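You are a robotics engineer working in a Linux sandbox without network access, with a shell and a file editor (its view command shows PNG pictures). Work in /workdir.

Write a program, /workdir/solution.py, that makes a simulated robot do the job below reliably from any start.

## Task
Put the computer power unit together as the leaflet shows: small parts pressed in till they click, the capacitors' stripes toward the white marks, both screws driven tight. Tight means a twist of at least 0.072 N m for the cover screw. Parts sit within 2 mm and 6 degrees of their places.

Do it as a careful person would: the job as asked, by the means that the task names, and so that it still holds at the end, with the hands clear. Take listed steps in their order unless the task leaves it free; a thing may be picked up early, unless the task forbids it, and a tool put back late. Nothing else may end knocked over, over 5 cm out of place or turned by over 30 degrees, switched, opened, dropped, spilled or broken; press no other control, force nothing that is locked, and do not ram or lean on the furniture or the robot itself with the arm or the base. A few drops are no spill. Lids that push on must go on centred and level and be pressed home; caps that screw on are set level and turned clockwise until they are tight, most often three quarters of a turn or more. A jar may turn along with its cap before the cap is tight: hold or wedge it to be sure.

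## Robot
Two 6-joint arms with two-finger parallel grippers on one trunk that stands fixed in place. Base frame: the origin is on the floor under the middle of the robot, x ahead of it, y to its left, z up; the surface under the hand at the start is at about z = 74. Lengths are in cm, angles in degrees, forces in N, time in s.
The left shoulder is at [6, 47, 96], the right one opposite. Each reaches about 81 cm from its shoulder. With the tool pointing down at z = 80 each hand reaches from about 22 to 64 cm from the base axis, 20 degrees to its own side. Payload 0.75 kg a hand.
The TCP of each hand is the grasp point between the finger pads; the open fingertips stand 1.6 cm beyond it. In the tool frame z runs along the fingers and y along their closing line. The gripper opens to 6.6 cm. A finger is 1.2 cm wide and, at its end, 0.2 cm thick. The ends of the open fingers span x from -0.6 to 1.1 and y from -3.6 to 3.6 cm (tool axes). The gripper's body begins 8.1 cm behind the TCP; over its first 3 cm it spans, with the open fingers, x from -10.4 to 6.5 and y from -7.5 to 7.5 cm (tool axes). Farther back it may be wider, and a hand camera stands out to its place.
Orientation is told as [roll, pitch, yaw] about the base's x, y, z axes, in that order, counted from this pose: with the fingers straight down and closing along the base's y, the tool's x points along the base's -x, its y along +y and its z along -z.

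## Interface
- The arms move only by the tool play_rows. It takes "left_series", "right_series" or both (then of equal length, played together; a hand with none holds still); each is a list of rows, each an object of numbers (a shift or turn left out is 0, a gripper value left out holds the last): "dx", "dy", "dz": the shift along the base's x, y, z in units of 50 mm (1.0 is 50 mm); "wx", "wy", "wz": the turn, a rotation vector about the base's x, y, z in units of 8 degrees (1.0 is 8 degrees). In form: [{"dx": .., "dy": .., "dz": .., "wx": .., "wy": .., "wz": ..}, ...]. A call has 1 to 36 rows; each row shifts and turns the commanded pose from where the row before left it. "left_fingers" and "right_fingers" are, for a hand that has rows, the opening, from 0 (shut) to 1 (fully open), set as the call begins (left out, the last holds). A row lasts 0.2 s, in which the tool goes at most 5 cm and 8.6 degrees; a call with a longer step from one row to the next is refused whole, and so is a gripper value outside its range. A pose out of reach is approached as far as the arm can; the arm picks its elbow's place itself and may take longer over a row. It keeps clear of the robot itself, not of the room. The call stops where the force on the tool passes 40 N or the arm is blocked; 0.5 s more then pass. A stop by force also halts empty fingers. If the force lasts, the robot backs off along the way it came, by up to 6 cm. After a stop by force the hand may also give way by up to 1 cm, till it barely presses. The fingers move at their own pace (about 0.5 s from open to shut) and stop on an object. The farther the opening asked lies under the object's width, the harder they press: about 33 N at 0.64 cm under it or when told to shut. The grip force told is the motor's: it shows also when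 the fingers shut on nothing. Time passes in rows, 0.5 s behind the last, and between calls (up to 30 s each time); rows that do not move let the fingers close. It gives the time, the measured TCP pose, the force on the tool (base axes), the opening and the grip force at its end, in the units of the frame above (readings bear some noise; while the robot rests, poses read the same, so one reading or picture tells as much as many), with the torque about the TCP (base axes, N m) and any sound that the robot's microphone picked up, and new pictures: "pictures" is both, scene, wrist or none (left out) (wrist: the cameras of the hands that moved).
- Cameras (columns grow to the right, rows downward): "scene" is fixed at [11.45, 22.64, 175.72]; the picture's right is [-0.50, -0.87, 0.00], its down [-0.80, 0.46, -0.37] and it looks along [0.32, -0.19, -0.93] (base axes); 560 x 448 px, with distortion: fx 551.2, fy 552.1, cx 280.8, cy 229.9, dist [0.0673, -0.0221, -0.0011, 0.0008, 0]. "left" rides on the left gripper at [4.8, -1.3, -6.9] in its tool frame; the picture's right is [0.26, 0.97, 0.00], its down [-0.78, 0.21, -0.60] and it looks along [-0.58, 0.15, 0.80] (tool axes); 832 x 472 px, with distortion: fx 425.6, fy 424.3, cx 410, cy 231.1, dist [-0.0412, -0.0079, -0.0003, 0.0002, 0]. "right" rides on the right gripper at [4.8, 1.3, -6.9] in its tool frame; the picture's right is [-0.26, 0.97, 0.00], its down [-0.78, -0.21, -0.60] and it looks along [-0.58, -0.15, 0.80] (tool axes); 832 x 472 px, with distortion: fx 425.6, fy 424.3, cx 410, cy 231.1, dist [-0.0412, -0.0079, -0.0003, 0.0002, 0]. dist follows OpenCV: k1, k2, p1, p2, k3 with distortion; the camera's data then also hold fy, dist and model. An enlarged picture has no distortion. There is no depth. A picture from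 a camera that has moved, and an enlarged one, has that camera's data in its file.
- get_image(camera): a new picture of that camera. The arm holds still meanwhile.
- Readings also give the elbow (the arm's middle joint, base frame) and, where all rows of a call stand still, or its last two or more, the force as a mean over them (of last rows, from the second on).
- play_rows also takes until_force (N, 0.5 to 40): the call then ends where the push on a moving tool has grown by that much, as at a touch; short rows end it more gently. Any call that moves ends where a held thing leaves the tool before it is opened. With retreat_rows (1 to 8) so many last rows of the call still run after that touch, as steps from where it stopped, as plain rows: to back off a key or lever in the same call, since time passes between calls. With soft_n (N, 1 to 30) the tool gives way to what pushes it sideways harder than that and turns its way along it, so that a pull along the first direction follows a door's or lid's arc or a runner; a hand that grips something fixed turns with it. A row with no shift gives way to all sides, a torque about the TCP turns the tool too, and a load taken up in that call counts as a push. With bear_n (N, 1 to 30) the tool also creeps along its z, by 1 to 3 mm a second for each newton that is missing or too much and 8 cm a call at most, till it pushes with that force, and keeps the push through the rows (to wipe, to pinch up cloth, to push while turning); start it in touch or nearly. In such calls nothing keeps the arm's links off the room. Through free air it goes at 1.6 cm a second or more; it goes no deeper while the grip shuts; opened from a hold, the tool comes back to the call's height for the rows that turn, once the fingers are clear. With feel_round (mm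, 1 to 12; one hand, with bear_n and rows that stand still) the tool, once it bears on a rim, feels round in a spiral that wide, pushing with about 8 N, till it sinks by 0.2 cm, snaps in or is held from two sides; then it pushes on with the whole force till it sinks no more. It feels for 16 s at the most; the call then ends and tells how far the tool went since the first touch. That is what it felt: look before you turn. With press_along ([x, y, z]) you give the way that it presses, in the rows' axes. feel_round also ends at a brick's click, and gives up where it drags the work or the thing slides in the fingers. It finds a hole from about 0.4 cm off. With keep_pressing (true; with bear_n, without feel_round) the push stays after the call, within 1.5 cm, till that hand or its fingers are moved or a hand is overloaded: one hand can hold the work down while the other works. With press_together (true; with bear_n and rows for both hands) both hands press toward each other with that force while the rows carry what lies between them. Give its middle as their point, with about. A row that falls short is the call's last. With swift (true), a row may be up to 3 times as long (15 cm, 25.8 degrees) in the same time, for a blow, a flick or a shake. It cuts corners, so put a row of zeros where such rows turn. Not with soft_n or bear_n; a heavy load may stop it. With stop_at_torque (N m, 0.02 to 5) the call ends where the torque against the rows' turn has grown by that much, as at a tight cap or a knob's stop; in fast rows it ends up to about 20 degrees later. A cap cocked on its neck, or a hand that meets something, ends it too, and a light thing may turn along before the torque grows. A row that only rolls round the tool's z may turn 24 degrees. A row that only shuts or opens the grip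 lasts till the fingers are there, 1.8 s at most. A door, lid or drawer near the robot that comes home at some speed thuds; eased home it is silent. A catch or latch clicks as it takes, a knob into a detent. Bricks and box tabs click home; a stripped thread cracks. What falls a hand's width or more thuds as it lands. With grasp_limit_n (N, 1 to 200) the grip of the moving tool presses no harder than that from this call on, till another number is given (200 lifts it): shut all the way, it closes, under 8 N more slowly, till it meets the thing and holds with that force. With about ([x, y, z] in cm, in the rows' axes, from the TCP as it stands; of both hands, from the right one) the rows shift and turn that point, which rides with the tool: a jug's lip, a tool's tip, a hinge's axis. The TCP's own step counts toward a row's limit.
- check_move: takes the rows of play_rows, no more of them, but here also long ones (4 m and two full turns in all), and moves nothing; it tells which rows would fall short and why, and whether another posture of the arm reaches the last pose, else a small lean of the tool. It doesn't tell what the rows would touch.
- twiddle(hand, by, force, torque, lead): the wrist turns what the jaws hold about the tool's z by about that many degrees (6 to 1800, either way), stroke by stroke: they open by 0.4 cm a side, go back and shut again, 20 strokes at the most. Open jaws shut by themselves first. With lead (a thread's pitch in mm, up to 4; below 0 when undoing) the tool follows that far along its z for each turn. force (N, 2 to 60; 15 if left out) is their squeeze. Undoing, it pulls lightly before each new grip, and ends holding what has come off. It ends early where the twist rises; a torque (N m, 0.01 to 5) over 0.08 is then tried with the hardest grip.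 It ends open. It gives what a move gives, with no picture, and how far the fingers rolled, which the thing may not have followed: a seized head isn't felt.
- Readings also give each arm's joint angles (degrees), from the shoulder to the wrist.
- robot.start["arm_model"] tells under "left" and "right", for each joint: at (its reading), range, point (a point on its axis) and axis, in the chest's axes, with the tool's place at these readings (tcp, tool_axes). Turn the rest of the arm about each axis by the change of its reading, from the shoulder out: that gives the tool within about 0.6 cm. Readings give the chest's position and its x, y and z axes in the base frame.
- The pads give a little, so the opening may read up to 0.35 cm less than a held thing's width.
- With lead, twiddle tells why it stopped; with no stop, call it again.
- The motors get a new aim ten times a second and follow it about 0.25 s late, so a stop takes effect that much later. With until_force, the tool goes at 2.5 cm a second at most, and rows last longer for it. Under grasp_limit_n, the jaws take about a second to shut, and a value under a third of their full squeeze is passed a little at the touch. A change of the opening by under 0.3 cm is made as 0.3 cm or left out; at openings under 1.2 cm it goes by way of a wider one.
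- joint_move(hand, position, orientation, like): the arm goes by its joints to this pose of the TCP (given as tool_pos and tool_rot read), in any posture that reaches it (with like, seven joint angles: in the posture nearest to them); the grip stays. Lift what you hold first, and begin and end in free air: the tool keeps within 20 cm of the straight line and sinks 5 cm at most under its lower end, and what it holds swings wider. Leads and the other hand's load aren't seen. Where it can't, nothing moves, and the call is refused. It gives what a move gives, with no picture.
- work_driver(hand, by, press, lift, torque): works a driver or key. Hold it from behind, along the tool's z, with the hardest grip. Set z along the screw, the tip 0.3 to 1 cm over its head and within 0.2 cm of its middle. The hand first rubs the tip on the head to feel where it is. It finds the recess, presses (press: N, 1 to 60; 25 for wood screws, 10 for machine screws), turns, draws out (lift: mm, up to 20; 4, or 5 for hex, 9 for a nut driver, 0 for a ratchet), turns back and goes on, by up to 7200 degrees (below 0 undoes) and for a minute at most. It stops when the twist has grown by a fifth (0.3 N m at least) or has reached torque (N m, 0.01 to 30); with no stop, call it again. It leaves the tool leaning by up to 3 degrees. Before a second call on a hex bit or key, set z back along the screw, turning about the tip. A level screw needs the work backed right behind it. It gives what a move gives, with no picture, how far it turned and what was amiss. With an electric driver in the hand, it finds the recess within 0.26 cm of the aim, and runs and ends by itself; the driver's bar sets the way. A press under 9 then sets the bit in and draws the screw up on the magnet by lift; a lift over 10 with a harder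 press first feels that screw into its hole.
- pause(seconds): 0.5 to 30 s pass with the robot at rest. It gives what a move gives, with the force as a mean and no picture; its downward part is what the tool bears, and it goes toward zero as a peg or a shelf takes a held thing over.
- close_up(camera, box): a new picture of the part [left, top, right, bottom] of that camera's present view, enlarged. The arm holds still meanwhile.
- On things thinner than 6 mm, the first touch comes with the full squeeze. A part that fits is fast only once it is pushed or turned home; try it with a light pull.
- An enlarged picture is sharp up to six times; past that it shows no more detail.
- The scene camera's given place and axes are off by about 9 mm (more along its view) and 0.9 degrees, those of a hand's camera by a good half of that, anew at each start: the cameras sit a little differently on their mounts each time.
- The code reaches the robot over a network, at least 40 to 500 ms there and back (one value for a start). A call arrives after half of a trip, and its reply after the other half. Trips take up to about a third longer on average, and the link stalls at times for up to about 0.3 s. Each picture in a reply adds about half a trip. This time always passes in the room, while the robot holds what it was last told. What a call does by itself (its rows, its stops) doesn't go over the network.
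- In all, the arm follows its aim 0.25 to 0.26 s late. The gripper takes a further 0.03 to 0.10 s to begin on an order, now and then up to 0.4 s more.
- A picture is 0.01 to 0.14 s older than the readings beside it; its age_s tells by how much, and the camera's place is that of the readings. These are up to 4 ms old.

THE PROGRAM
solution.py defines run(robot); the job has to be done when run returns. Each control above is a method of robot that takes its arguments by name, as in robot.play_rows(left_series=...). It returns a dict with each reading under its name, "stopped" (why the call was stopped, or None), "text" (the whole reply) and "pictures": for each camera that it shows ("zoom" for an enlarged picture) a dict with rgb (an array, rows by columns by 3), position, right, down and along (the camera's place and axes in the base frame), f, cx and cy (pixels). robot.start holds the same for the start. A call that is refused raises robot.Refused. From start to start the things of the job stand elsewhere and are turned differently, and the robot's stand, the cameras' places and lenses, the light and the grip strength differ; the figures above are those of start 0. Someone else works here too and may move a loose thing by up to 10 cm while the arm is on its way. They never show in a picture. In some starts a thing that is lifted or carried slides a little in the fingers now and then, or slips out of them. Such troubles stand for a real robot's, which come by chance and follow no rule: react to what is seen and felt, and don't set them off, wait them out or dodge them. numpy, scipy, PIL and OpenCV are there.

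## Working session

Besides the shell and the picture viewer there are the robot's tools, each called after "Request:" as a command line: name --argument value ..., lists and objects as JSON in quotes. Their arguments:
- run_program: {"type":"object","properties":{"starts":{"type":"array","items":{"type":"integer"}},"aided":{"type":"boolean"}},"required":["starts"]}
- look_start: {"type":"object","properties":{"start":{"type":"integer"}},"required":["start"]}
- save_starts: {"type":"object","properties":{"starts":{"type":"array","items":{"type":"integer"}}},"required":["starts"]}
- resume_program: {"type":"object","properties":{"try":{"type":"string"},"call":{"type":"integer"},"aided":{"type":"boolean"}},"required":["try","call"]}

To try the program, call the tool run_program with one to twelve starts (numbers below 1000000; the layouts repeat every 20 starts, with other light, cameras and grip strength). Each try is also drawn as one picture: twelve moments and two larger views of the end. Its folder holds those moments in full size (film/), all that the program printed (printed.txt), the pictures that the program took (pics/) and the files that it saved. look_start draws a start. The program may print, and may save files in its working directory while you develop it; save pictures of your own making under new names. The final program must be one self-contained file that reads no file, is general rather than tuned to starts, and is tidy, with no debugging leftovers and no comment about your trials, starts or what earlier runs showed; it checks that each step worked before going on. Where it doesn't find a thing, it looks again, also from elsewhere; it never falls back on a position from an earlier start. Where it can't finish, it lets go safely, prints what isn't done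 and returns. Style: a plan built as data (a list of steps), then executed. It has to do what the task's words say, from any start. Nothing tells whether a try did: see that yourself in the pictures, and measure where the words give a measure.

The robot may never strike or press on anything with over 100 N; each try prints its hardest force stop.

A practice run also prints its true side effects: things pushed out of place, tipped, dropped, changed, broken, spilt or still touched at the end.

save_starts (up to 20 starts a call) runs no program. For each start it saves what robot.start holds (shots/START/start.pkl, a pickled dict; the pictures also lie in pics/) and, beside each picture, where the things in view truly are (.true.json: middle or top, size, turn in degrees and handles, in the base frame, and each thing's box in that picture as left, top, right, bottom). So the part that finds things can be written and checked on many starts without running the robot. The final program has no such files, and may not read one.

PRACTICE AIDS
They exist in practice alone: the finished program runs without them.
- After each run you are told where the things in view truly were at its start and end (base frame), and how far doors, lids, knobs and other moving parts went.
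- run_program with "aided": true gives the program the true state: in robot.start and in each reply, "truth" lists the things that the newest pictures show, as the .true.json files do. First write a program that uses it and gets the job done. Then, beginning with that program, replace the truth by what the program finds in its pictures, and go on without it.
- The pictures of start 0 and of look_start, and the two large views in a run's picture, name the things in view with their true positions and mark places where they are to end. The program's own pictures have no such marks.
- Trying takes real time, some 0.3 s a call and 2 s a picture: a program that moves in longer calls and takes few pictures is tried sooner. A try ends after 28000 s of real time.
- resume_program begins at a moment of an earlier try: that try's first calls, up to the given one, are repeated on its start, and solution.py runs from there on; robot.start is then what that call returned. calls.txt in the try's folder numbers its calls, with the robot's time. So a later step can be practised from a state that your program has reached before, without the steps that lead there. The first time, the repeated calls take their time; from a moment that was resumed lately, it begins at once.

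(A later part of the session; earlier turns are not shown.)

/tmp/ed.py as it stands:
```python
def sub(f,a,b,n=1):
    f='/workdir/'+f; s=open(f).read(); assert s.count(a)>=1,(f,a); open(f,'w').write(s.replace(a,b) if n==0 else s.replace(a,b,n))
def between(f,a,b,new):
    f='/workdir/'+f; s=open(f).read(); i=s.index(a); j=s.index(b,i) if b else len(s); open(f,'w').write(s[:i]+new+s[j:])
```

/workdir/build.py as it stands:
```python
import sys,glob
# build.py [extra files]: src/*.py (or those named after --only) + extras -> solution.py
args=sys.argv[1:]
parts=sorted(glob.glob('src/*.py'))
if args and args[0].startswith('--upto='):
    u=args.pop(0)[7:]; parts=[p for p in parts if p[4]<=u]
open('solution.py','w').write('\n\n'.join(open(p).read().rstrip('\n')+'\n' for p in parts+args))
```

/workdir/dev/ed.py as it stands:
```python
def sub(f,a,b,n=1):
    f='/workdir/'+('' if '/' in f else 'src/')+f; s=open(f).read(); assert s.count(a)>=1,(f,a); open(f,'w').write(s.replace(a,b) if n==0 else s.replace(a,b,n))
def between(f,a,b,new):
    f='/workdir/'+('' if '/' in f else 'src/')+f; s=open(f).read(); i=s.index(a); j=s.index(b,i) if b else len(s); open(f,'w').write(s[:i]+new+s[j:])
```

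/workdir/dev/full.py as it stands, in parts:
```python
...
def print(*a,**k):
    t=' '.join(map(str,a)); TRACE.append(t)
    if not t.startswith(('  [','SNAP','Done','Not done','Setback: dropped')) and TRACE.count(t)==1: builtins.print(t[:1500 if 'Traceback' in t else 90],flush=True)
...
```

```bash
cd /workdir && cat /tmp/ed3.py; diff -r src src_067; python3 build.py; awk 'length>120' solution.py; python3 -c "import solution; print('ok')"; wc solution.py; md5sum solution.py
```

```text
exec(open('/workdir/dev/ed.py').read())
s=open('/workdir/src/l_screws.py').read()
a=s.index("    (hold, pinch), turned, misses = finger_hold(lean), 0.0, 0\n"); b=s.index("    proud = stands_proud(scene, arm, name, False)\n")
new='''    (hold, pinch), turns, misses, rise = finger_hold(lean), scene.turns, 0, 0.6
    before = turns.setdefault(name, 0.0)
    travel(scene, arm, about(centre(2.5), first, hold), 2.2)
    while turns[name] < 1.15 * FREE_RUN:
        reckon_screw(scene, name, turns[name])
        scene.look(arm, scene.outline_of(name, 1.0), turns[name] == before)
        trim(arm, about(centre(0.3), first, hold), pinch, 0.08, 0.25)
        lower(arm, about(centre(-0.2), first, hold), pinch, 2)
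        arm.set_opening(0.0, 4)
        gained = 0.0
        if 0.6 < arm.opening < 1.0:
            swing(arm, centre(-0.05), hold, first, first - span, pinch, 2.0)
            gained = span + tip_error(arm, about(centre(0), first - span, hold), pinch)[5]
        rise = swing_back(rise, gained)
        turns[name], misses = turns[name] + max(gained - 5, 0), 0 if gained > 20 else misses + 1
        if misses > 5:
            glide(arm, about(centre(3.0), first, hold))
            scene.forget(name)
            del turns[name]
            raise Trouble(f'the fingers get no grip on the {name}')
    del turns[name]
'''
s=s[:a]+new+s[b:]
old='''    terrains = [(arm, scene.terrain(arm, [name])) for arm in scene.arms.values()]
'''
s=s.replace(old,'''    def swing_back(rise, angle):
        """Turn the open fingers back, aiming so high over the cover; returns how high to aim the next time."""
        arm.set_opening(2.2, 3)
        swing(arm, centre(rise), hold, first - angle, first)
        stray = tip_error(arm, about(centre(0.5), first, hold), pinch)
        if norm(stray[:2]) > 0.6:
            glide(arm, shifted(arm.tool(), 1.0 * Z))
            glide(arm, about(centre(1.5), first, hold))
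        return np.clip(rise + 0.7 * stray[2], 0.6, 1.4)

'''+old)
open('/workdir/src/l_screws.py','w').write(s)
sub('g_scene.py',"""self.last_seen, self.dropped, self.hold, self.helpers = {}, set(), None, []""","""self.last_seen, self.dropped, self.turns, self.hold, self.helpers = {}, set(), {}, None, []""")
diff -r src/g_scene.py src_067/g_scene.py
66c66
<         self.last_seen, self.dropped, self.turns, self.hold, self.helpers = {}, set(), {}, None, []
---
>         self.last_seen, self.dropped, self.hold, self.helpers = {}, set(), None, []
diff -r src/l_screws.py src_067/l_screws.py
83,92d82
<     def swing_back(rise, angle):
<         """Turn the open fingers back, aiming so high over the cover; returns how high to aim the next time."""
<         arm.set_opening(2.2, 3)
<         swing(arm, centre(rise), hold, first - angle, first)
<         stray = tip_error(arm, about(centre(0.5), first, hold), pinch)
<         if norm(stray[:2]) > 0.6:
<             glide(arm, shifted(arm.tool(), 1.0 * Z))
<             glide(arm, about(centre(1.5), first, hold))
<         return np.clip(rise + 0.7 * stray[2], 0.6, 1.4)
< 
98,99c88
<     (hold, pinch), turns, misses, rise = finger_hold(lean), scene.turns, 0, 0.6
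<     before = turns.setdefault(name, 0.0)
---
>     (hold, pinch), turned, misses = finger_hold(lean), 0.0, 0
101,103c90,92
<     while turns[name] < 1.15 * FREE_RUN:
<         reckon_screw(scene, name, turns[name])
<         scene.look(arm, scene.outline_of(name, 1.0), turns[name] == before)
---
>     while turned < 1.15 * FREE_RUN:
>         reckon_screw(scene, name, turned)
>         scene.look(arm, scene.outline_of(name, 1.0), not turned)
111,112c100,102
<         rise = swing_back(rise, gained)
<         turns[name], misses = turns[name] + max(gained - 5, 0), 0 if gained > 20 else misses + 1
---
>         arm.set_opening(2.2, 3)
>         swing(arm, centre(0.6), hold, first - gained, first)
>         turned, misses = turned + max(gained - 5, 0), 0 if gained > 20 else misses + 1
116d105
<             del turns[name]
118d106
<     del turns[name]
ok
  3106  18967 155804 solution.py
bfdd284a099a7271c6a10b0dde2d8688  solution.py
```

```bash
cd /workdir && cat src/l_screws.py | sed -n 1,150p; grep -n "turns" src/*.py | grep -v l_screws
```

```text
# ---------------------------------------------------------------- screws
# The fingertips run a screw down, which takes many turns; the driver then tightens it. Both work
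# in clockwise strokes about the screw's axis, with the hand leaning where the screw is far away.

HEADINGS = np.arange(0, 360, 5)
SPINS = np.array([pose(rotation=turn(angle * Z)) for angle in HEADINGS])
COVER_TOP, SHANK, HEAD_TOP, PITCH, FREE_RUN = 7.76, 1.18, 1.56, 0.07, 2300
TUBE_MOUTH, HANDLE_HEIGHT, HANDLE_WIDTH, DRIVER_LEAN = 7.54, 16.3, 3.3, 55
DRIVING_FORCE, TIGHT_TWIST = 10, 0.25
Stroke = namedtuple('Stroke', 'cost first span')


def about(centre, angle, hold):
    """The tool pose that a hold has on an upright axis through centre, at a heading."""
    return pose(centre, turn(angle * Z)) @ hold


def heading_costs(arm, terrain, centre, hold, opening, lift=1.0):
    """How awkward a hold is at each of the headings. A joint that whirls is hard to steer."""
    tools = pose(centre) @ SPINS @ hold
    joints, cost = arm.joints_for(tools), stance_costs(arm, terrain, tools, opening, lift)
    with np.errstate(invalid='ignore'):
        jump = np.abs(joints - np.roll(joints, 1, 0)).max(1)
        return np.where(jump < 20, cost + (jump / 12)**2, np.inf)


def best_stroke(costs, spans, haste):
    """The stroke that best weighs an easy way and an easy start against a long span."""
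    strokes = []
    for span in spans:
        total = np.mean([np.roll(costs, k) for k in range(span // 5 + 1)], 0) + 1.5 * costs + haste / span
        strokes.append(Stroke(total.min(), HEADINGS[np.argmin(total)], span))
    return min(strokes)


def swing(arm, centre, hold, start, end, point=None, force=0.0):
    """Turn a hold about an upright axis from one heading to another, bearing down with a point of the hand if told."""
    angles = np.linspace(start, end, int(abs(end - start) / 6) + 2)[1:]
    path = arm.joints_for(np.array([about(centre, angle, hold) for angle in angles]))
    pushes = np.array([bearing(arm, point, -force * Z, joints) for joints in path]) if force else None
    return arm.follow(path, force > 0, pushes)


def hole_of(scene, name):
    """The cover's hole that a screw stands in, in the cover's axes."""
    return np.sign(scene.beliefs[name].mean[0, 3] * SCREW_HOLE[0]) * np.array([*SCREW_HOLE, 0])


def reckon_screw(scene, name, turned):
    """Believe a screw to stand in its hole, as deep as that many degrees have taken it."""
    height = COVER_TOP - SHANK + max(FREE_RUN - turned, 0) / 360 * PITCH
    scene.put(name, 'cover', scene.pose_of('cover') @ pose(hole_of(scene, name) + height * Z),
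              (0.03, 0.03, 0.05, 0.5, 0.5, 0.5))


def stands_proud(scene, arm, name, wide):
    """Whether a hand sees a screw that should be down with its head still off the cover."""
    reckon_screw(scene, name, FREE_RUN)
    scene.loosen(name, spread_of(0, 0, 0.25, 0, 0, 0))
    scene.look(arm, scene.outline_of(name, 1.0), wide, name if wide else None)
    height = scene.beliefs[name].mean[2, 3] - (COVER_TOP - SHANK)
    reckon_screw(scene, name, FREE_RUN)
    return height > 0.24


def finger_hold(lean):
    """The tool pose for pinching a head on the z axis with the fingertips on z = 0, and the point that pinches."""
    rotation, pinch = tool_rotation(0, lean), FINGERTIP + lean / 70 * X
    rise = (0.5 - abs(lean) / 70) * abs(math.sin(math.radians(lean)))
    return pose(rise * Z - rotation @ pinch, rotation), pinch


def run_down(scene, name):
    """Turn a screw in with the fingertips till it is finger-tight; they slip on it from then on."""
    def centre(height):
        return carry(scene.pose_of('cover'), hole_of(scene, name) + (COVER_TOP + height) * Z)

    def offer(arm, terrain, lean):
        stroke = best_stroke(heading_costs(arm, terrain, centre(0.5), finger_hold(lean)[0], 2.2),
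                             range(50, 171, 20), 300)
        return stroke.cost + (lean / 30)**2, stroke, arm, lean

    def swing_back(rise, angle):
        """Turn the open fingers back, aiming so high over the cover; returns how high to aim the next time."""
        arm.set_opening(2.2, 3)
        swing(arm, centre(rise), hold, first - angle, first)
        stray = tip_error(arm, about(centre(0.5), first, hold), pinch)
        if norm(stray[:2]) > 0.6:
            glide(arm, shifted(arm.tool(), 1.0 * Z))
            glide(arm, about(centre(1.5), first, hold))
        return np.clip(rise + 0.7 * stray[2], 0.6, 1.4)

    terrains = [(arm, scene.terrain(arm, [name])) for arm in scene.arms.values()]
    offers = [offer(arm, terrain, lean) for arm, terrain in terrains for lean in (0, 15, -15, 25, -25, 35, -35)]
    cost, (_, first, span), arm, lean = min(offers, key=lambda entry: entry[0])
    if np.isinf(cost):
        raise Trouble(f'no hand can turn the {name}')
    (hold, pinch), turns, misses, rise = finger_hold(lean), scene.turns, 0, 0.6
    before = turns.setdefault(name, 0.0)
    travel(scene, arm, about(centre(2.5), first, hold), 2.2)
    while turns[name] < 1.15 * FREE_RUN:
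        reckon_screw(scene, name, turns[name])
        scene.look(arm, scene.outline_of(name, 1.0), turns[name] == before)
        trim(arm, about(centre(0.3), first, hold), pinch, 0.08, 0.25)
        lower(arm, about(centre(-0.2), first, hold), pinch, 2)
        arm.set_opening(0.0, 4)
        gained = 0.0
        if 0.6 < arm.opening < 1.0:
            swing(arm, centre(-0.05), hold, first, first - span, pinch, 2.0)
            gained = span + tip_error(arm, about(centre(0), first - span, hold), pinch)[5]
        rise = swing_back(rise, gained)
        turns[name], misses = turns[name] + max(gained - 5, 0), 0 if gained > 20 else misses + 1
        if misses > 5:
            glide(arm, about(centre(3.0), first, hold))
            scene.forget(name)
            del turns[name]
            raise Trouble(f'the fingers get no grip on the {name}')
    del turns[name]
    proud = stands_proud(scene, arm, name, False)
    glide(arm, about(centre(3.0), first, hold))
    if proud and stands_proud(scene, go_and_see(scene, scene.arms.values(), centre(0), 20, ASLANT) or arm, name, True):
        raise Trouble(f'the {name} has not gone down')
    return True


def screw_in(scene, name, fitting):
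    """Bring a screw a move closer to its hole; once it stands there, run it down. Tells whether it is down."""
    return install(scene, name, fitting) and run_down(scene, name)


class Driver(Hold):
    """The screwdriver, held aslant in the right hand. The left hand's camera watches its tip."""

    def __init__(self, scene, angle):
        """Take the driver from its tube, at a heading that is a given one to within quarter turns, or at any."""
        arm, handle = scene.arms['right'], HANDLE_HEIGHT * Z
        scene.loosen('driver', spread_of(0.2, 0.2, 0.05, 1.5, 1.5, 0))
        if go_and_see(scene, [arm], carry(scene.pose_of('driver'), handle), 24, [Z - Y, Z - X]):
            scene.look(arm, scene.outline_of('driver', 2.0), True, 'driver')
        hold, place = pose(handle, tool_rotation(0, DRIVER_LEAN)) @ pose(-0.2 * X), scene.pose_of('driver')
        costs = heading_costs(arm, scene.terrain(arm), place[:3, 3], hold, 5.0, TUBE_MOUTH + 4)
        if angle is not None:
            costs += (wrapped(4 * (HEADINGS - angle)) / 8)**2
        self.helper, self.taken_at = scene.arms['left'], HEADINGS[np.argmin(costs)]
        tool = about((0, 0, 0), self.taken_at - heading(place[:3, 0]), hold)
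        super().__init__(scene, arm, 'driver', Grasp(tool, handle, tool[:3, 1], HANDLE_WIDTH, HANDLE_WIDTH, 0))
        if not self.pick():
            touch_down(arm, shifted(arm.tool(), -3.0 * Z), self.pinch)
            self.let_go('world')
            scene.put('driver', 'world', self.rest, HELD_READY['driver'][1])
src/d_vision.py:244:        turns = {name: np.radians(np.cross(world - poses[name][:3, 3], across)) for name in names}
src/d_vision.py:245:        rows = np.hstack([self.share(name)[:, None] * np.c_[across, turns[name]] for name in names])
src/g_scene.py:66:        self.last_seen, self.dropped, self.turns, self.hold, self.helpers = {}, set(), {}, None, []
src/g_scene.py:182:        """Find where a camera sits on its hand from how the fingers show; returns a view with open fingers."""
src/j_moving.py:179:    """Bring the handiest of these hands to where it sees a point; returns that arm, or None."""
src/k_handling.py:308:    """Press on a spot of a part with shut fingertips; returns the arm that did."""
```

```bash
cd /workdir && rm -rf src_068 && cp -r src src_068 && cp solution.py dev/plain_068.py && grep -n "def tip_error" -A8 solution.py
```

```text
1976:def tip_error(arm, goal, point):
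1977-    """The step that is left to the goal, for a point given in the tool's axes."""
1978-    return gap(arm.tool() @ pose(point), goal @ pose(point))
1979-
1980-
1981-def glide(arm, goal, pace=0.5):
1982-    """Move the hand straight to a pose nearby; tells whether nothing stopped it."""
1983-    return arm.follow(straight(arm, arm.tool(), goal, pace))
1984-
```

Request:
run_program --starts '[153,154,155,156,157,158,159,160,161,162,163,171]'

```text
start 153: the program ran to its end; ended at 3539 s after 1608 calls; force stops 0; side effects: none; picture: runs/068_start153/film.png
truly, at the start (base frame, cm): supply board middle [43.5, 17.6, 78.6], turned -90.0 degrees; case fan middle [34.4, 36.6, 79.2], turned 103.0 degrees; supply cover middle [42.5, -19.0, 79.8], turned -90.0 degrees; ceramic fuse middle [26.0, 17.5, 76.3], turned -90.0 degrees; copper choke middle [41.2, 35.5, 75.8], turned -150.0 degrees; control card middle [26.0, 27.0, 77.8], turned -90.0 degrees; capacitor middle [37.9, 31.2, 76.3], turned -62.0 degrees; capacitor middle [25.8, 2.9, 76.3], turned -95.0 degrees; cover screw middle [26.4, -2.8, 75.5], turned 168.0 degrees; cover screw middle [25.7, -23.2, 75.5], turned 82.0 degrees; steel supply case middle [38.5, 0.4, 79.3], turned -90.0 degrees; brown work board middle [37.5, 0.5, 78.3], turned -90.0 degrees; cross screwdriver middle [28.8, -30.9, 85.4], turned -115.0 degrees
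truly, at the end (base frame, cm): supply cover middle [38.5, 0.4, 80.5], turned -90.0 degrees; cover screw middle [43.3, -6.0, 83.3], turned 14.0 degrees; cover screw middle [33.7, 6.9, 83.3], turned 1.0 degrees; cross screwdriver middle [28.5, -30.5, 85.4], turned -90.0 degrees
Done: look the bench over.
Done: have the screws within reach.
Done: set the supply board on its pegs.
Done: press in the fuse.
Setback: the left hand was stopped on its way.
Done: press in the choke.
Done: press in the control card.
Done: press in the first capacitor.
Done: press in the second capacitor.
Done: slide in the fan.
Done: have the screws within reach still.
Done: put on the cover.
Done: set the first screw in its hole and run it down.
Done: set the second screw in its hole and run it down.
Done: drive the first screw tight.
Done: drive the second screw tight.
Done: put the driver back.

start 154: the program ran to its end; ended at 3192 s after 1608 calls; force stops 0; side effects: none; picture: runs/068_start154/film.png
truly, at the start (base frame, cm): supply board middle [38.5, 22.6, 78.6], turned -90.0 degrees; case fan middle [35.0, 43.4, 79.2], turned -110.0 degrees; supply cover middle [37.6, -22.3, 79.8], turned 70.0 degrees; ceramic fuse middle [21.0, 22.5, 76.3], turned -90.0 degrees; copper choke middle [30.8, 33.1, 75.8], turned -151.0 degrees; control card middle [21.0, 32.0, 77.8], turned -90.0 degrees; capacitor middle [23.2, 11.6, 76.3], turned 134.0 degrees; capacitor middle [22.7, 6.8, 76.3], turned 139.0 degrees; cover screw middle [44.0, 4.8, 75.5], turned -98.0 degrees; cover screw middle [21.3, -1.5, 75.5], turned -158.0 degrees; steel supply case middle [33.5, 5.4, 79.3], turned -90.0 degrees; cross screwdriver middle [23.8, -25.9, 85.4], turned -114.0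 degrees; brown work board middle [32.5, 5.5, 78.3], turned -90.0 degrees; power unit leaflet middle [61.2, 6.4, 87.3], turned -86.0 degrees
truly, at the end (base frame, cm): case fan middle [31.2, -0.6, 79.4], turned -90.0 degrees; supply cover middle [33.4, 5.4, 80.5], turned -90.0 degrees; cover screw middle [38.2, -1.1, 83.3], turned 142.0 degrees; cross screwdriver middle [23.3, -26.2, 85.4], turned -17.0 degrees; replacement battery middle [41.5, -68.5, 74.9], turned 2.0 degrees
Done: look the bench over.
Setback: the fingers did not close on the screw 2.
Done: have the screws within reach.
Done: set the supply board on its pegs.
Done: press in the fuse.
Done: press in the choke.
Done: press in the control card.
Done: press in the first capacitor.
Done: press in the second capacitor.
Done: slide in the fan.
Done: have the screws within reach still.
Done: put on the cover.
Done: set the first screw in its hole and run it down.
Done: set the second screw in its hole and run it down.
Done: drive the first screw tight.
Done: drive the second screw tight.
Setback: the right hand was stopped short of its goal.
Done: put the driver back.

start 155: the program ran to its end; ended at 2771 s after 1441 calls; force stops 0; side effects: none; picture: runs/068_start155/film.png
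truly, at the start (base frame, cm): supply board middle [48.5, 17.6, 78.6], turned -90.0 degrees; case fan middle [55.8, 32.0, 79.2], turned -9.0 degrees; supply cover middle [43.4, -17.6, 79.8], turned 83.0 degrees; copper choke middle [36.5, 22.4, 76.1], turned 108.0 degrees; control card middle [31.0, 27.0, 77.8], turned -90.0 degrees; capacitor middle [42.8, 29.7, 76.3], turned 163.0 degrees; capacitor middle [53.6, 1.5, 76.3], turned 153.0 degrees; cover screw middle [29.8, -13.8, 75.5], turned -153.0 degrees; steel supply case middle [43.5, 0.4, 79.3], turned -90.0 degrees; brown work board middle [42.5, 0.5, 78.3], turned -90.0 degrees; cross screwdriver middle [33.8, -30.9, 85.4], turned -115.0 degrees; power unit leaflet middle [73.4, 2.0, 87.3], turned -89.0 degrees
truly, at the end (base frame, cm): case fan middle [41.4, -5.5, 79.4], turned -90.0 degrees; supply cover middle [43.6, 0.5, 80.5], turned 90.0 degrees; cover screw middle [48.4, -6.0, 83.3], turned -21.0 degrees; cross screwdriver middle [33.8, -30.9, 85.4], turned -98.0 degrees
Done: look the bench over.
Done: have the screws within reach.
Done: set the supply board on its pegs.
Done: press in the fuse.
Setback: the choke has slid in the fingers.
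Done: press in the choke.
Done: press in the control card.
Done: press in the first capacitor.
Done: press in the second capacitor.
Done: slide in the fan.
Done: have the screws within reach still.
Done: put on the cover.
Done: set the first screw in its hole and run it down.
Done: set the second screw in its hole and run it down.
Done: drive the first screw tight.
Done: drive the second screw tight.
Done: put the driver back.

start 156: the program ran to its end; ended at 2803 s after 1387 calls; force stops 0; side effects: none; picture: runs/068_start156/film.png
truly, at the start (base frame, cm): supply board middle [43.5, 22.6, 78.6], turned -90.0 degrees; case fan middle [50.7, 33.7, 79.2], turned -164.0 degrees; supply cover middle [42.5, -21.8, 79.8], turned -118.0 degrees; ceramic fuse middle [26.0, 22.5, 76.3], turned -90.0 degrees; copper choke middle [34.4, 29.4, 75.8], turned -91.0 degrees; control card middle [26.0, 32.0, 77.8], turned -90.0 degrees; capacitor middle [26.2, -10.4, 76.3], turned 51.0 degrees; capacitor middle [31.6, 34.7, 76.3], turned 85.0 degrees; cover screw middle [28.0, -15.6, 75.5], turned -163.0 degrees; cover screw middle [27.9, -3.0, 75.5], turned -163.0 degrees; cross screwdriver middle [28.8, -25.9, 85.4], turned -115.0 degrees; steel supply case middle [38.5, 5.4, 79.3], turned -90.0 degrees; brown work board middle [37.5, 5.5, 78.3], turned -90.0 degrees; power unit leaflet middle [68.0, 7.4, 87.3], turned -86.0 degrees
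truly, at the end (base frame, cm): supply cover middle [38.5, 5.5, 80.5], turned 90.0 degrees; cover screw middle [33.8, 11.9, 83.3], turned -55.0 degrees; cover screw middle [43.3, -1.0, 83.3], turned 38.0 degrees; cross screwdriver middle [28.5, -25.6, 85.4], turned -79.0 degrees
Done: look the bench over.
Done: have the screws within reach.
Done: set the supply board on its pegs.
Done: press in the fuse.
Done: press in the choke.
Done: press in the control card.
Done: press in the first capacitor.
Done: press in the second capacitor.
Done: slide in the fan.
Done: have the screws within reach still.
Done: put on the cover.
Done: set the first screw in its hole and run it down.
Done: set the second screw in its hole and run it down.
Done: drive the first screw tight.
Done: drive the second screw tight.
Done: put the driver back.

start 157: the program ran to its end; ended at 3178 s after 1858 calls; force stops 4, the hardest at 40 N; side effects: none; picture: runs/068_start157/film.png
truly, at the start (base frame, cm): supply board middle [53.5, 17.6, 78.6], turned -90.0 degrees; case fan middle [60.7, 34.7, 79.2], turned 128.0 degrees; supply cover middle [52.5, -19.0, 79.8], turned -90.0 degrees; ceramic fuse middle [36.0, 17.5, 76.3], turned -90.0 degrees; copper choke middle [44.1, 30.1, 75.8], turned 158.0 degrees; control card middle [36.0, 27.0, 77.8], turned -90.0 degrees; capacitor middle [60.2, 8.2, 76.3], turned 35.0 degrees; capacitor middle [52.1, 32.6, 76.3], turned -31.0 degrees; cover screw middle [34.9, -21.4, 75.5], turned -108.0 degrees; cover screw middle [45.4, -28.8, 75.5], turned -36.0 degrees; cross screwdriver middle [38.8, -30.9, 85.4], turned -115.0 degrees; steel supply case middle [48.5, 0.4, 79.3], turned -90.0 degrees; brown work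 board middle [47.5, 0.5, 78.3], turned -90.0 degrees
truly, at the end (base frame, cm): case fan middle [46.2, -5.5, 79.4], turned -90.0 degrees; supply cover middle [48.5, 0.5, 80.5], turned -90.0 degrees; cover screw middle [53.3, -5.9, 83.3], turned 1.0 degrees; cross screwdriver middle [38.7, -31.2, 85.4], turned -152.0 degrees
Done: look the bench over.
Done: have the screws within reach.
Done: set the supply board on its pegs.
Done: press in the fuse.
Done: press in the choke.
Done: press in the control card.
Done: press in the first capacitor.
Setback: the capacitor 2 has slid in the fingers.
Done: press in the second capacitor.
Done: slide in the fan.
Done: have the screws within reach still.
Done: put on the cover.
Setback: the screw 1 is not where it was.
Done: set the first screw in its hole and run it down.
Done: set the second screw in its hole and run it down.
Done: drive the first screw tight.
Done: drive the second screw tight.
Done: put the driver back.

start 158: the program ran to its end; ended at 2848 s after 1496 calls; force stops 0; side effects: none; picture: runs/068_start158/film.png
truly, at the start (base frame, cm): supply board middle [53.5, 17.6, 78.6], turned -90.0 degrees; case fan middle [37.6, 32.1, 79.2], turned 94.0 degrees; supply cover middle [52.5, -19.0, 79.8], turned -90.0 degrees; ceramic fuse middle [36.0, 17.5, 76.3], turned -90.0 degrees; copper choke middle [51.8, 33.6, 75.8], turned -117.0 degrees; control card middle [36.0, 27.0, 77.8], turned -90.0 degrees; capacitor middle [35.9, -1.5, 76.3], turned 162.0 degrees; capacitor middle [40.4, 11.2, 76.3], turned 118.0 degrees; cover screw middle [43.1, -11.5, 75.5], turned -23.0 degrees; cover screw middle [41.4, -21.3, 75.5], turned -11.0 degrees; cross screwdriver middle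 [38.8, -30.9, 85.4], turned -115.0 degrees; steel supply case middle [48.5, 0.4, 79.3], turned -90.0 degrees; brown work board middle [47.5, 0.5, 78.3], turned -90.0 degrees
truly, at the end (base frame, cm): supply cover middle [48.5, 0.5, 80.5], turned -90.0 degrees; cover screw middle [53.3, -5.9, 83.3], turned -50.0 degrees; cover screw middle [43.8, 6.9, 83.3], turned 10.0 degrees; cross screwdriver middle [38.8, -30.8, 85.4], turned -94.0 degrees
Done: look the bench over.
Done: have the screws within reach.
Done: set the supply board on its pegs.
Done: press in the fuse.
Done: press in the choke.
Done: press in the control card.
Done: press in the first capacitor.
Done: press in the second capacitor.
Done: slide in the fan.
Done: have the screws within reach still.
Done: put on the cover.
Done: set the first screw in its hole and run it down.
Done: set the second screw in its hole and run it down.
Done: drive the first screw tight.
Done: drive the second screw tight.
Done: put the driver back.

start 159: the program ran to its end; ended at 2847 s after 1393 calls; force stops 0; side effects: none; picture: runs/068_start159/film.png
truly, at the start (base frame, cm): supply board middle [48.5, 17.6, 78.6], turned -90.0 degrees; case fan middle [50.3, 28.2, 79.2], turned -172.0 degrees; supply cover middle [47.2, -22.5, 79.8], turned 115.0 degrees; copper choke middle [30.7, 8.3, 75.8], turned 53.0 degrees; control card middle [31.0, 27.0, 77.8], turned -90.0 degrees; capacitor middle [43.0, 36.1, 76.3], turned -68.0 degrees; capacitor middle [38.3, 32.5, 76.3], turned 40.0 degrees; cover screw middle [41.6, 10.9, 75.5], turned -123.0 degrees; cover screw middle [29.6, -21.5, 75.5], turned -139.0 degrees; cross screwdriver middle [33.8, -30.9, 85.4], turned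 -114.0 degrees; steel supply case middle [43.5, 0.4, 79.3], turned -90.0 degrees; brown work board middle [42.5, 0.5, 78.3], turned -90.0 degrees; power unit leaflet middle [70.3, 7.0, 87.3], turned -89.0 degrees
truly, at the end (base frame, cm): case fan middle [41.4, -5.5, 79.4], turned -90.0 degrees; supply cover middle [43.6, 0.5, 80.5], turned 90.0 degrees; cover screw middle [48.4, -5.9, 83.3], turned -70.0 degrees; cross screwdriver middle [33.9, -30.8, 85.4], turned -110.0 degrees
Done: look the bench over.
Done: have the screws within reach.
Done: set the supply board on its pegs.
Done: press in the fuse.
Done: press in the choke.
Done: press in the control card.
Done: press in the first capacitor.
Done: press in the second capacitor.
Done: slide in the fan.
Done: have the screws within reach still.
Done: put on the cover.
Done: set the first screw in its hole and run it down.
Done: set the second screw in its hole and run it down.
Done: drive the first screw tight.
Done: drive the second screw tight.
Done: put the driver back.

start 160: the program ran to its end; ended at 3074 s after 1475 calls; force stops 0; side effects: none; picture: runs/068_start160/film.png
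truly, at the start (base frame, cm): supply board middle [48.5, 22.6, 78.6], turned -90.0 degrees; case fan middle [35.4, 37.4, 79.2], turned 164.0 degrees; supply cover middle [47.4, -17.9, 79.8], turned 69.0 degrees; ceramic fuse middle [31.0, 22.5, 76.3], turned -90.0 degrees; copper choke middle [43.6, 37.6, 75.8], turned -58.0 degrees; control card middle [31.0, 32.0, 77.8], turned -90.0 degrees; capacitor middle [32.5, -3.2, 76.3], turned 76.0 degrees; capacitor middle [52.4, 41.1, 76.3], turned -55.0 degrees; cover screw middle [37.7, -4.1, 75.5], turned -167.0 degrees; cover screw middle [35.2, -19.8, 75.5], turned 155.0 degrees; cross screwdriver middle [33.8, -25.9, 85.4], turned -115.0 degrees; steel supply case middle [43.5, 5.4, 79.3], turned -90.0 degrees; brown work board middle [42.5, 5.5, 78.3], turned -90.0 degrees; power unit leaflet middle [72.1, 3.7, 87.3], turned -86.0 degrees
truly, at the end (base frame, cm): case fan middle [41.3, -0.5, 79.4], turned -91.0 degrees; supply cover middle [43.5, 5.5, 80.5], turned 90.0 degrees; cover screw middle [38.8, 11.9, 83.3], turned 7.0 degrees; cover screw middle [48.3, -1.0, 83.3], turned -42.0 degrees; cross screwdriver middle [33.3, -25.7, 85.4], turned -62.0 degrees
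Done: look the bench over.
Setback: the fingers did not close on the screw 2.
Setback: the fingers did not close on the screw 2.
Done: have the screws within reach.
Done: set the supply board on its pegs.
Done: press in the fuse.
Done: press in the choke.
Done: press in the control card.
Done: press in the first capacitor.
Done: press in the second capacitor.
Done: slide in the fan.
Done: have the screws within reach still.
Done: put on the cover.
Done: set the first screw in its hole and run it down.
Done: set the second screw in its hole and run it down.
Done: drive the first screw tight.
Done: drive the second screw tight.
Done: put the driver back.

start 161: the program ran to its end; ended at 2001 s after 985 calls; force stops 0; side effects: none; picture: runs/068_start161/film.png
truly, at the start (base frame, cm): supply board middle [38.5, 27.6, 78.6], turned -90.0 degrees; case fan middle [35.8, 47.6, 79.2], turned 83.0 degrees; supply cover middle [38.6, -16.2, 79.8], turned -81.0 degrees; ceramic fuse middle [21.0, 27.5, 76.3], turned -90.0 degrees; copper choke middle [43.1, 43.4, 75.8], turned -118.0 degrees; control card middle [21.0, 37.0, 77.8], turned -90.0 degrees; capacitor middle [31.9, -3.6, 76.3], turned -26.0 degrees; capacitor middle [37.4, 37.0, 76.3], turned 93.0 degrees; cover screw middle [23.8, 26.3, 75.5], turned 138.0 degrees; cover screw middle [47.0, 16.2, 75.5], turned -18.0 degrees; steel supply case middle [33.5, 10.4, 79.3], turned -90.0 degrees; brown work board middle [32.5, 10.5, 78.3], turned -90.0 degrees; cross screwdriver middle [23.8, -20.9, 85.4], turned -114.0 degrees; power unit leaflet middle [63.6, 7.0, 87.3], turned -91.0 degrees
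truly, at the end (base frame, cm): supply board middle [33.3, 9.5, 80.0], turned 86.0 degrees; case fan middle [35.8, 47.6, 79.2], turned 83.0 degrees; supply cover middle [38.6, -16.2, 79.8], turned -81.0 degrees; ceramic fuse middle [21.0, 27.5, 76.3], turned -90.0 degrees; copper choke middle [43.1, 43.4, 75.8], turned -118.0 degrees; control card middle [21.0, 37.0, 77.8], turned -90.0 degrees; capacitor middle [31.9, -3.6, 76.3], turned -26.0 degrees; capacitor middle [37.4, 37.0, 76.3], turned 93.0 degrees; cover screw middle [23.8, 26.3, 75.5], turned 138.0 degrees; cover screw middle [44.7, 35.2, 75.5], turned -38.0 degrees; cross screwdriver middle [23.8, -20.9, 85.4], turned -115.0 degrees; replacement battery middle [41.5, -63.5, 74.9], turned 2.0 degrees
Done: look the bench over.
Done: have the screws within reach.
Setback: the left hand was stopped on its way.
Setback: the board is not to be found.
Setback: the board is not to be found.
Setback: the board is not to be found.
Setback: the board is not to be found.
Could not set the supply board on its pegs: the board is not to be found.
Not done: set the supply board on its pegs; press in the fuse; press in the choke; press in the control card; press in the first capacitor; press in the second capacitor; slide in the fan; have the screws within reach still; put on the cover; set the first screw in its hole and run it down; set the second screw in its hole and run it down; drive the first screw tight; drive the second screw tight; put the driver back.

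start 162: the program ran to its end; ended at 3304 s after 1760 calls; force stops 0; side effects: none; picture: runs/068_start162/film.png
truly, at the start (base frame, cm): supply board middle [43.5, 17.6, 78.6], turned -90.0 degrees; case fan middle [28.0, 35.8, 79.2], turned -114.0 degrees; supply cover middle [42.5, -19.0, 79.8], turned -90.0 degrees; ceramic fuse middle [26.0, 17.5, 76.3], turned -90.0 degrees; copper choke middle [33.2, 18.2, 76.0], turned -54.0 degrees; control card middle [26.0, 27.0, 77.8], turned -90.0 degrees; capacitor middle [50.9, -0.2, 76.3], turned -7.0 degrees; capacitor middle [24.9, 12.5, 76.3], turned -16.0 degrees; cover screw middle [25.8, -23.8, 75.5], turned -151.0 degrees; cover screw middle [50.5, 5.4, 75.5], turned -16.0 degrees; cross screwdriver middle [28.8, -30.9, 85.4], turned -115.0 degrees; steel supply case middle [38.5, 0.4, 79.3], turned -90.0 degrees; brown work board middle [37.5, 0.5, 78.3], turned -90.0 degrees; power unit leaflet middle [65.1, -12.2, 87.3], turned -92.0 degrees
truly, at the end (base frame, cm): case fan middle [36.3, -5.6, 79.4], turned -90.0 degrees; supply cover middle [38.5, 0.5, 80.5], turned 90.0 degrees; cover screw middle [43.3, -5.9, 83.3], turned -102.0 degrees; cover screw middle [33.7, 6.9, 83.3], turned 67.0 degrees; cross screwdriver middle [28.9, -30.8, 85.4], turned -108.0 degrees
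Done: look the bench over.
Done: have the screws within reach.
Done: set the supply board on its pegs.
Done: press in the fuse.
Done: press in the choke.
Done: press in the control card.
Setback: the capacitor 1 is not where it was.
Done: press in the first capacitor.
Done: press in the second capacitor.
Done: slide in the fan.
Done: have the screws within reach still.
Done: put on the cover.
Done: set the first screw in its hole and run it down.
Done: set the second screw in its hole and run it down.
Done: drive the first screw tight.
Done: drive the second screw tight.
Done: put the driver back.

start 163: the program ran to its end; ended at 3299 s after 1747 calls; force stops 0; side effects: none; picture: runs/068_start163/film.png
truly, at the start (base frame, cm): supply board middle [48.5, 17.6, 78.6], turned -90.0 degrees; case fan middle [54.3, 34.2, 79.2], turned 23.0 degrees; supply cover middle [46.1, -28.3, 79.8], turned -96.0 degrees; ceramic fuse middle [31.0, 17.5, 76.3], turned -90.0 degrees; copper choke middle [41.6, 38.3, 75.8], turned 163.0 degrees; control card middle [31.0, 27.0, 77.8], turned -90.0 degrees; capacitor middle [32.6, -9.6, 76.3], turned 2.0 degrees; capacitor middle [39.2, 20.8, 76.3], turned 6.0 degrees; cover screw middle [28.8, -19.7, 75.5], turned 155.0 degrees; cover screw middle [35.2, -24.7, 75.5], turned -47.0 degrees; cross screwdriver middle [33.8, -30.9, 85.4], turned -114.0 degrees; steel supply case middle [43.5, 0.4, 79.3], turned -90.0 degrees; brown work board middle [42.5, 0.5, 78.3], turned -90.0 degrees; power unit leaflet middle [71.0, -3.4, 87.3], turned -86.0 degrees
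truly, at the end (base frame, cm): case fan middle [41.4, -5.6, 79.4], turned -90.0 degrees; supply cover middle [43.5, 0.4, 80.5], turned 90.0 degrees; cover screw middle [48.3, -6.0, 83.3], turned 167.0 degrees; cross screwdriver middle [33.7, -30.7, 85.4], turned -83.0 degrees
Done: look the bench over.
Done: have the screws within reach.
Done: set the supply board on its pegs.
Done: press in the fuse.
Setback: the choke is not where it was.
Done: press in the choke.
Done: press in the control card.
Done: press in the first capacitor.
Setback: the right hand was stopped on its way.
Done: press in the second capacitor.
Done: slide in the fan.
Done: have the screws within reach still.
Done: put on the cover.
Done: set the first screw in its hole and run it down.
Setback: the screw 2 does not go in.
Done: set the second screw in its hole and run it down.
Done: drive the first screw tight.
Done: drive the second screw tight.
Done: put the driver back.

start 171: the program ran to its end; ended at 2892 s after 1504 calls; force stops 0; side effects: none; picture: runs/068_start171/film.png
truly, at the start (base frame, cm): supply board middle [43.5, 27.6, 78.6], turned -90.0 degrees; case fan middle [52.0, 39.8, 79.2], turned 3.0 degrees; supply cover middle [42.5, -9.0, 79.8], turned -90.0 degrees; ceramic fuse middle [26.0, 27.5, 76.3], turned -90.0 degrees; copper choke middle [41.5, 44.1, 75.8], turned -170.0 degrees; control card middle [26.0, 37.0, 77.8], turned -90.0 degrees; capacitor middle [26.4, 42.1, 76.3], turned 83.0 degrees; capacitor middle [46.7, 46.3, 76.3], turned -99.0 degrees; cover screw middle [35.5, -18.4, 75.5], turned 143.0 degrees; cross screwdriver middle [28.8, -20.9, 85.4], turned -115.0 degrees; replacement battery middle [46.5, -63.5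, 74.9], turned 2.0 degrees; steel supply case middle [38.5, 10.4, 79.3], turned -90.0 degrees; brown work board middle [37.5, 10.5, 78.3], turned -90.0 degrees
truly, at the end (base frame, cm): case fan middle [36.3, 4.5, 79.4], turned -91.0 degrees; supply cover middle [38.6, 10.4, 80.5], turned -90.0 degrees; cover screw middle [43.3, 4.0, 83.3], turned -35.0 degrees; cross screwdriver middle [28.7, -20.7, 85.4], turned -86.0 degrees; replacement battery middle [46.5, -63.5, 74.9], turned 2.0 degrees
Done: look the bench over.
Done: have the screws within reach.
Done: set the supply board on its pegs.
Done: press in the fuse.
Done: press in the choke.
Done: press in the control card.
Done: press in the first capacitor.
Done: press in the second capacitor.
Done: slide in the fan.
Done: have the screws within reach still.
Done: put on the cover.
Done: set the first screw in its hole and run it down.
Done: set the second screw in its hole and run it down.
Done: drive the first screw tight.
Done: drive the second screw tight.
Done: put the driver back.
```

```bash
cd /workdir && md5sum solution.py dev/plain_068.py && ls runs/068_start161 runs/068_start161/film && ls runs/068_start161/pics | wc -l && ls runs/068_start155/pics | tail -5
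```

```text
bfdd284a099a7271c6a10b0dde2d8688  solution.py
bfdd284a099a7271c6a10b0dde2d8688  dev/plain_068.py
runs/068_start161:
calls.txt
film
film.png
pics
printed.txt
solution.py

runs/068_start161/film:
00_0s.png
01_51s.png
02_113s.png
03_178s.png
04_280s.png
05_436s.png
06_671s.png
07_838s.png
08_1034s.png
09_1278s.png
10_1663s.png
11_2001s.png
638
976_zoom.png
984_zoom.json
984_zoom.png
992_zoom.json
992_zoom.png
```

View /workdir/runs/068_start161/film.png

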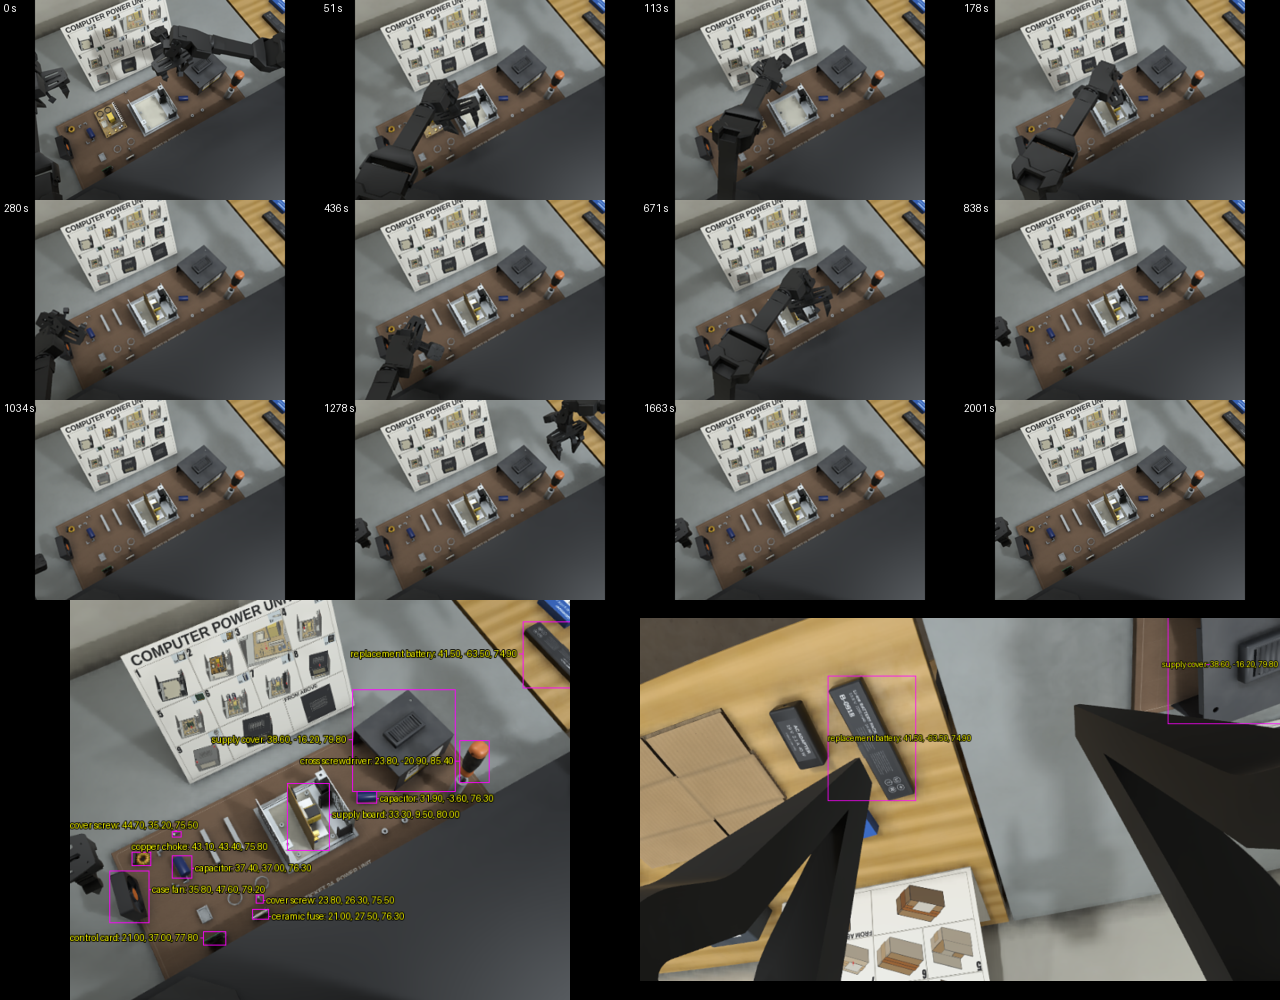

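```bash
cd /workdir && head -30 runs/068_start155/printed.txt; head -5 runs/068_start155/calls.txt | cut -c1-220; ls runs/068_start155/film; ls runs/068_start155/pics/*.png | wc -l; ls runs/068_start155/pics | sed 's/.*_//' | sort | uniq -c; cat runs/068_start155/pics/992_zoom.json | head -c 900; echo; grep -n -i "stop" runs/068_start161/calls.txt | cut -c1-260 | head
```

```text
Done: look the bench over.
Done: have the screws within reach.
Done: set the supply board on its pegs.
Done: press in the fuse.
Setback: the choke has slid in the fingers.
Done: press in the choke.
Done: press in the control card.
Done: press in the first capacitor.
Done: press in the second capacitor.
Done: slide in the fan.
Done: have the screws within reach still.
Done: put on the cover.
Done: set the first screw in its hole and run it down.
Done: set the second screw in its hole and run it down.
Done: drive the first screw tight.
Done: drive the second screw tight.
Done: put the driver back.
1 6.8 s play_rows
2 10.3 s play_rows
3 11.8 s play_rows
4 12.0 s get_image
5 14.0 s play_rows
00_0s.png
01_72s.png
02_123s.png
03_242s.png
04_480s.png
05_668s.png
06_940s.png
07_1157s.png
08_1581s.png
09_2164s.png
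10_2402s.png
11_2771s.png
324
     79 left.json
     79 left.png
     24 right.json
     24 right.png
      3 scene.json
      3 scene.png
    218 zoom.json
    218 zoom.png
{"position": [34.54, 7.86, 93.06], "right": [0.2638, 0.9646, -0.0021], "down": [0.7676, -0.2086, 0.606], "along": [0.5842, -0.1615, -0.7954], "f": 1028.4, "cx": 414.9, "cy": 458.5, "age_s": 0.12}
```

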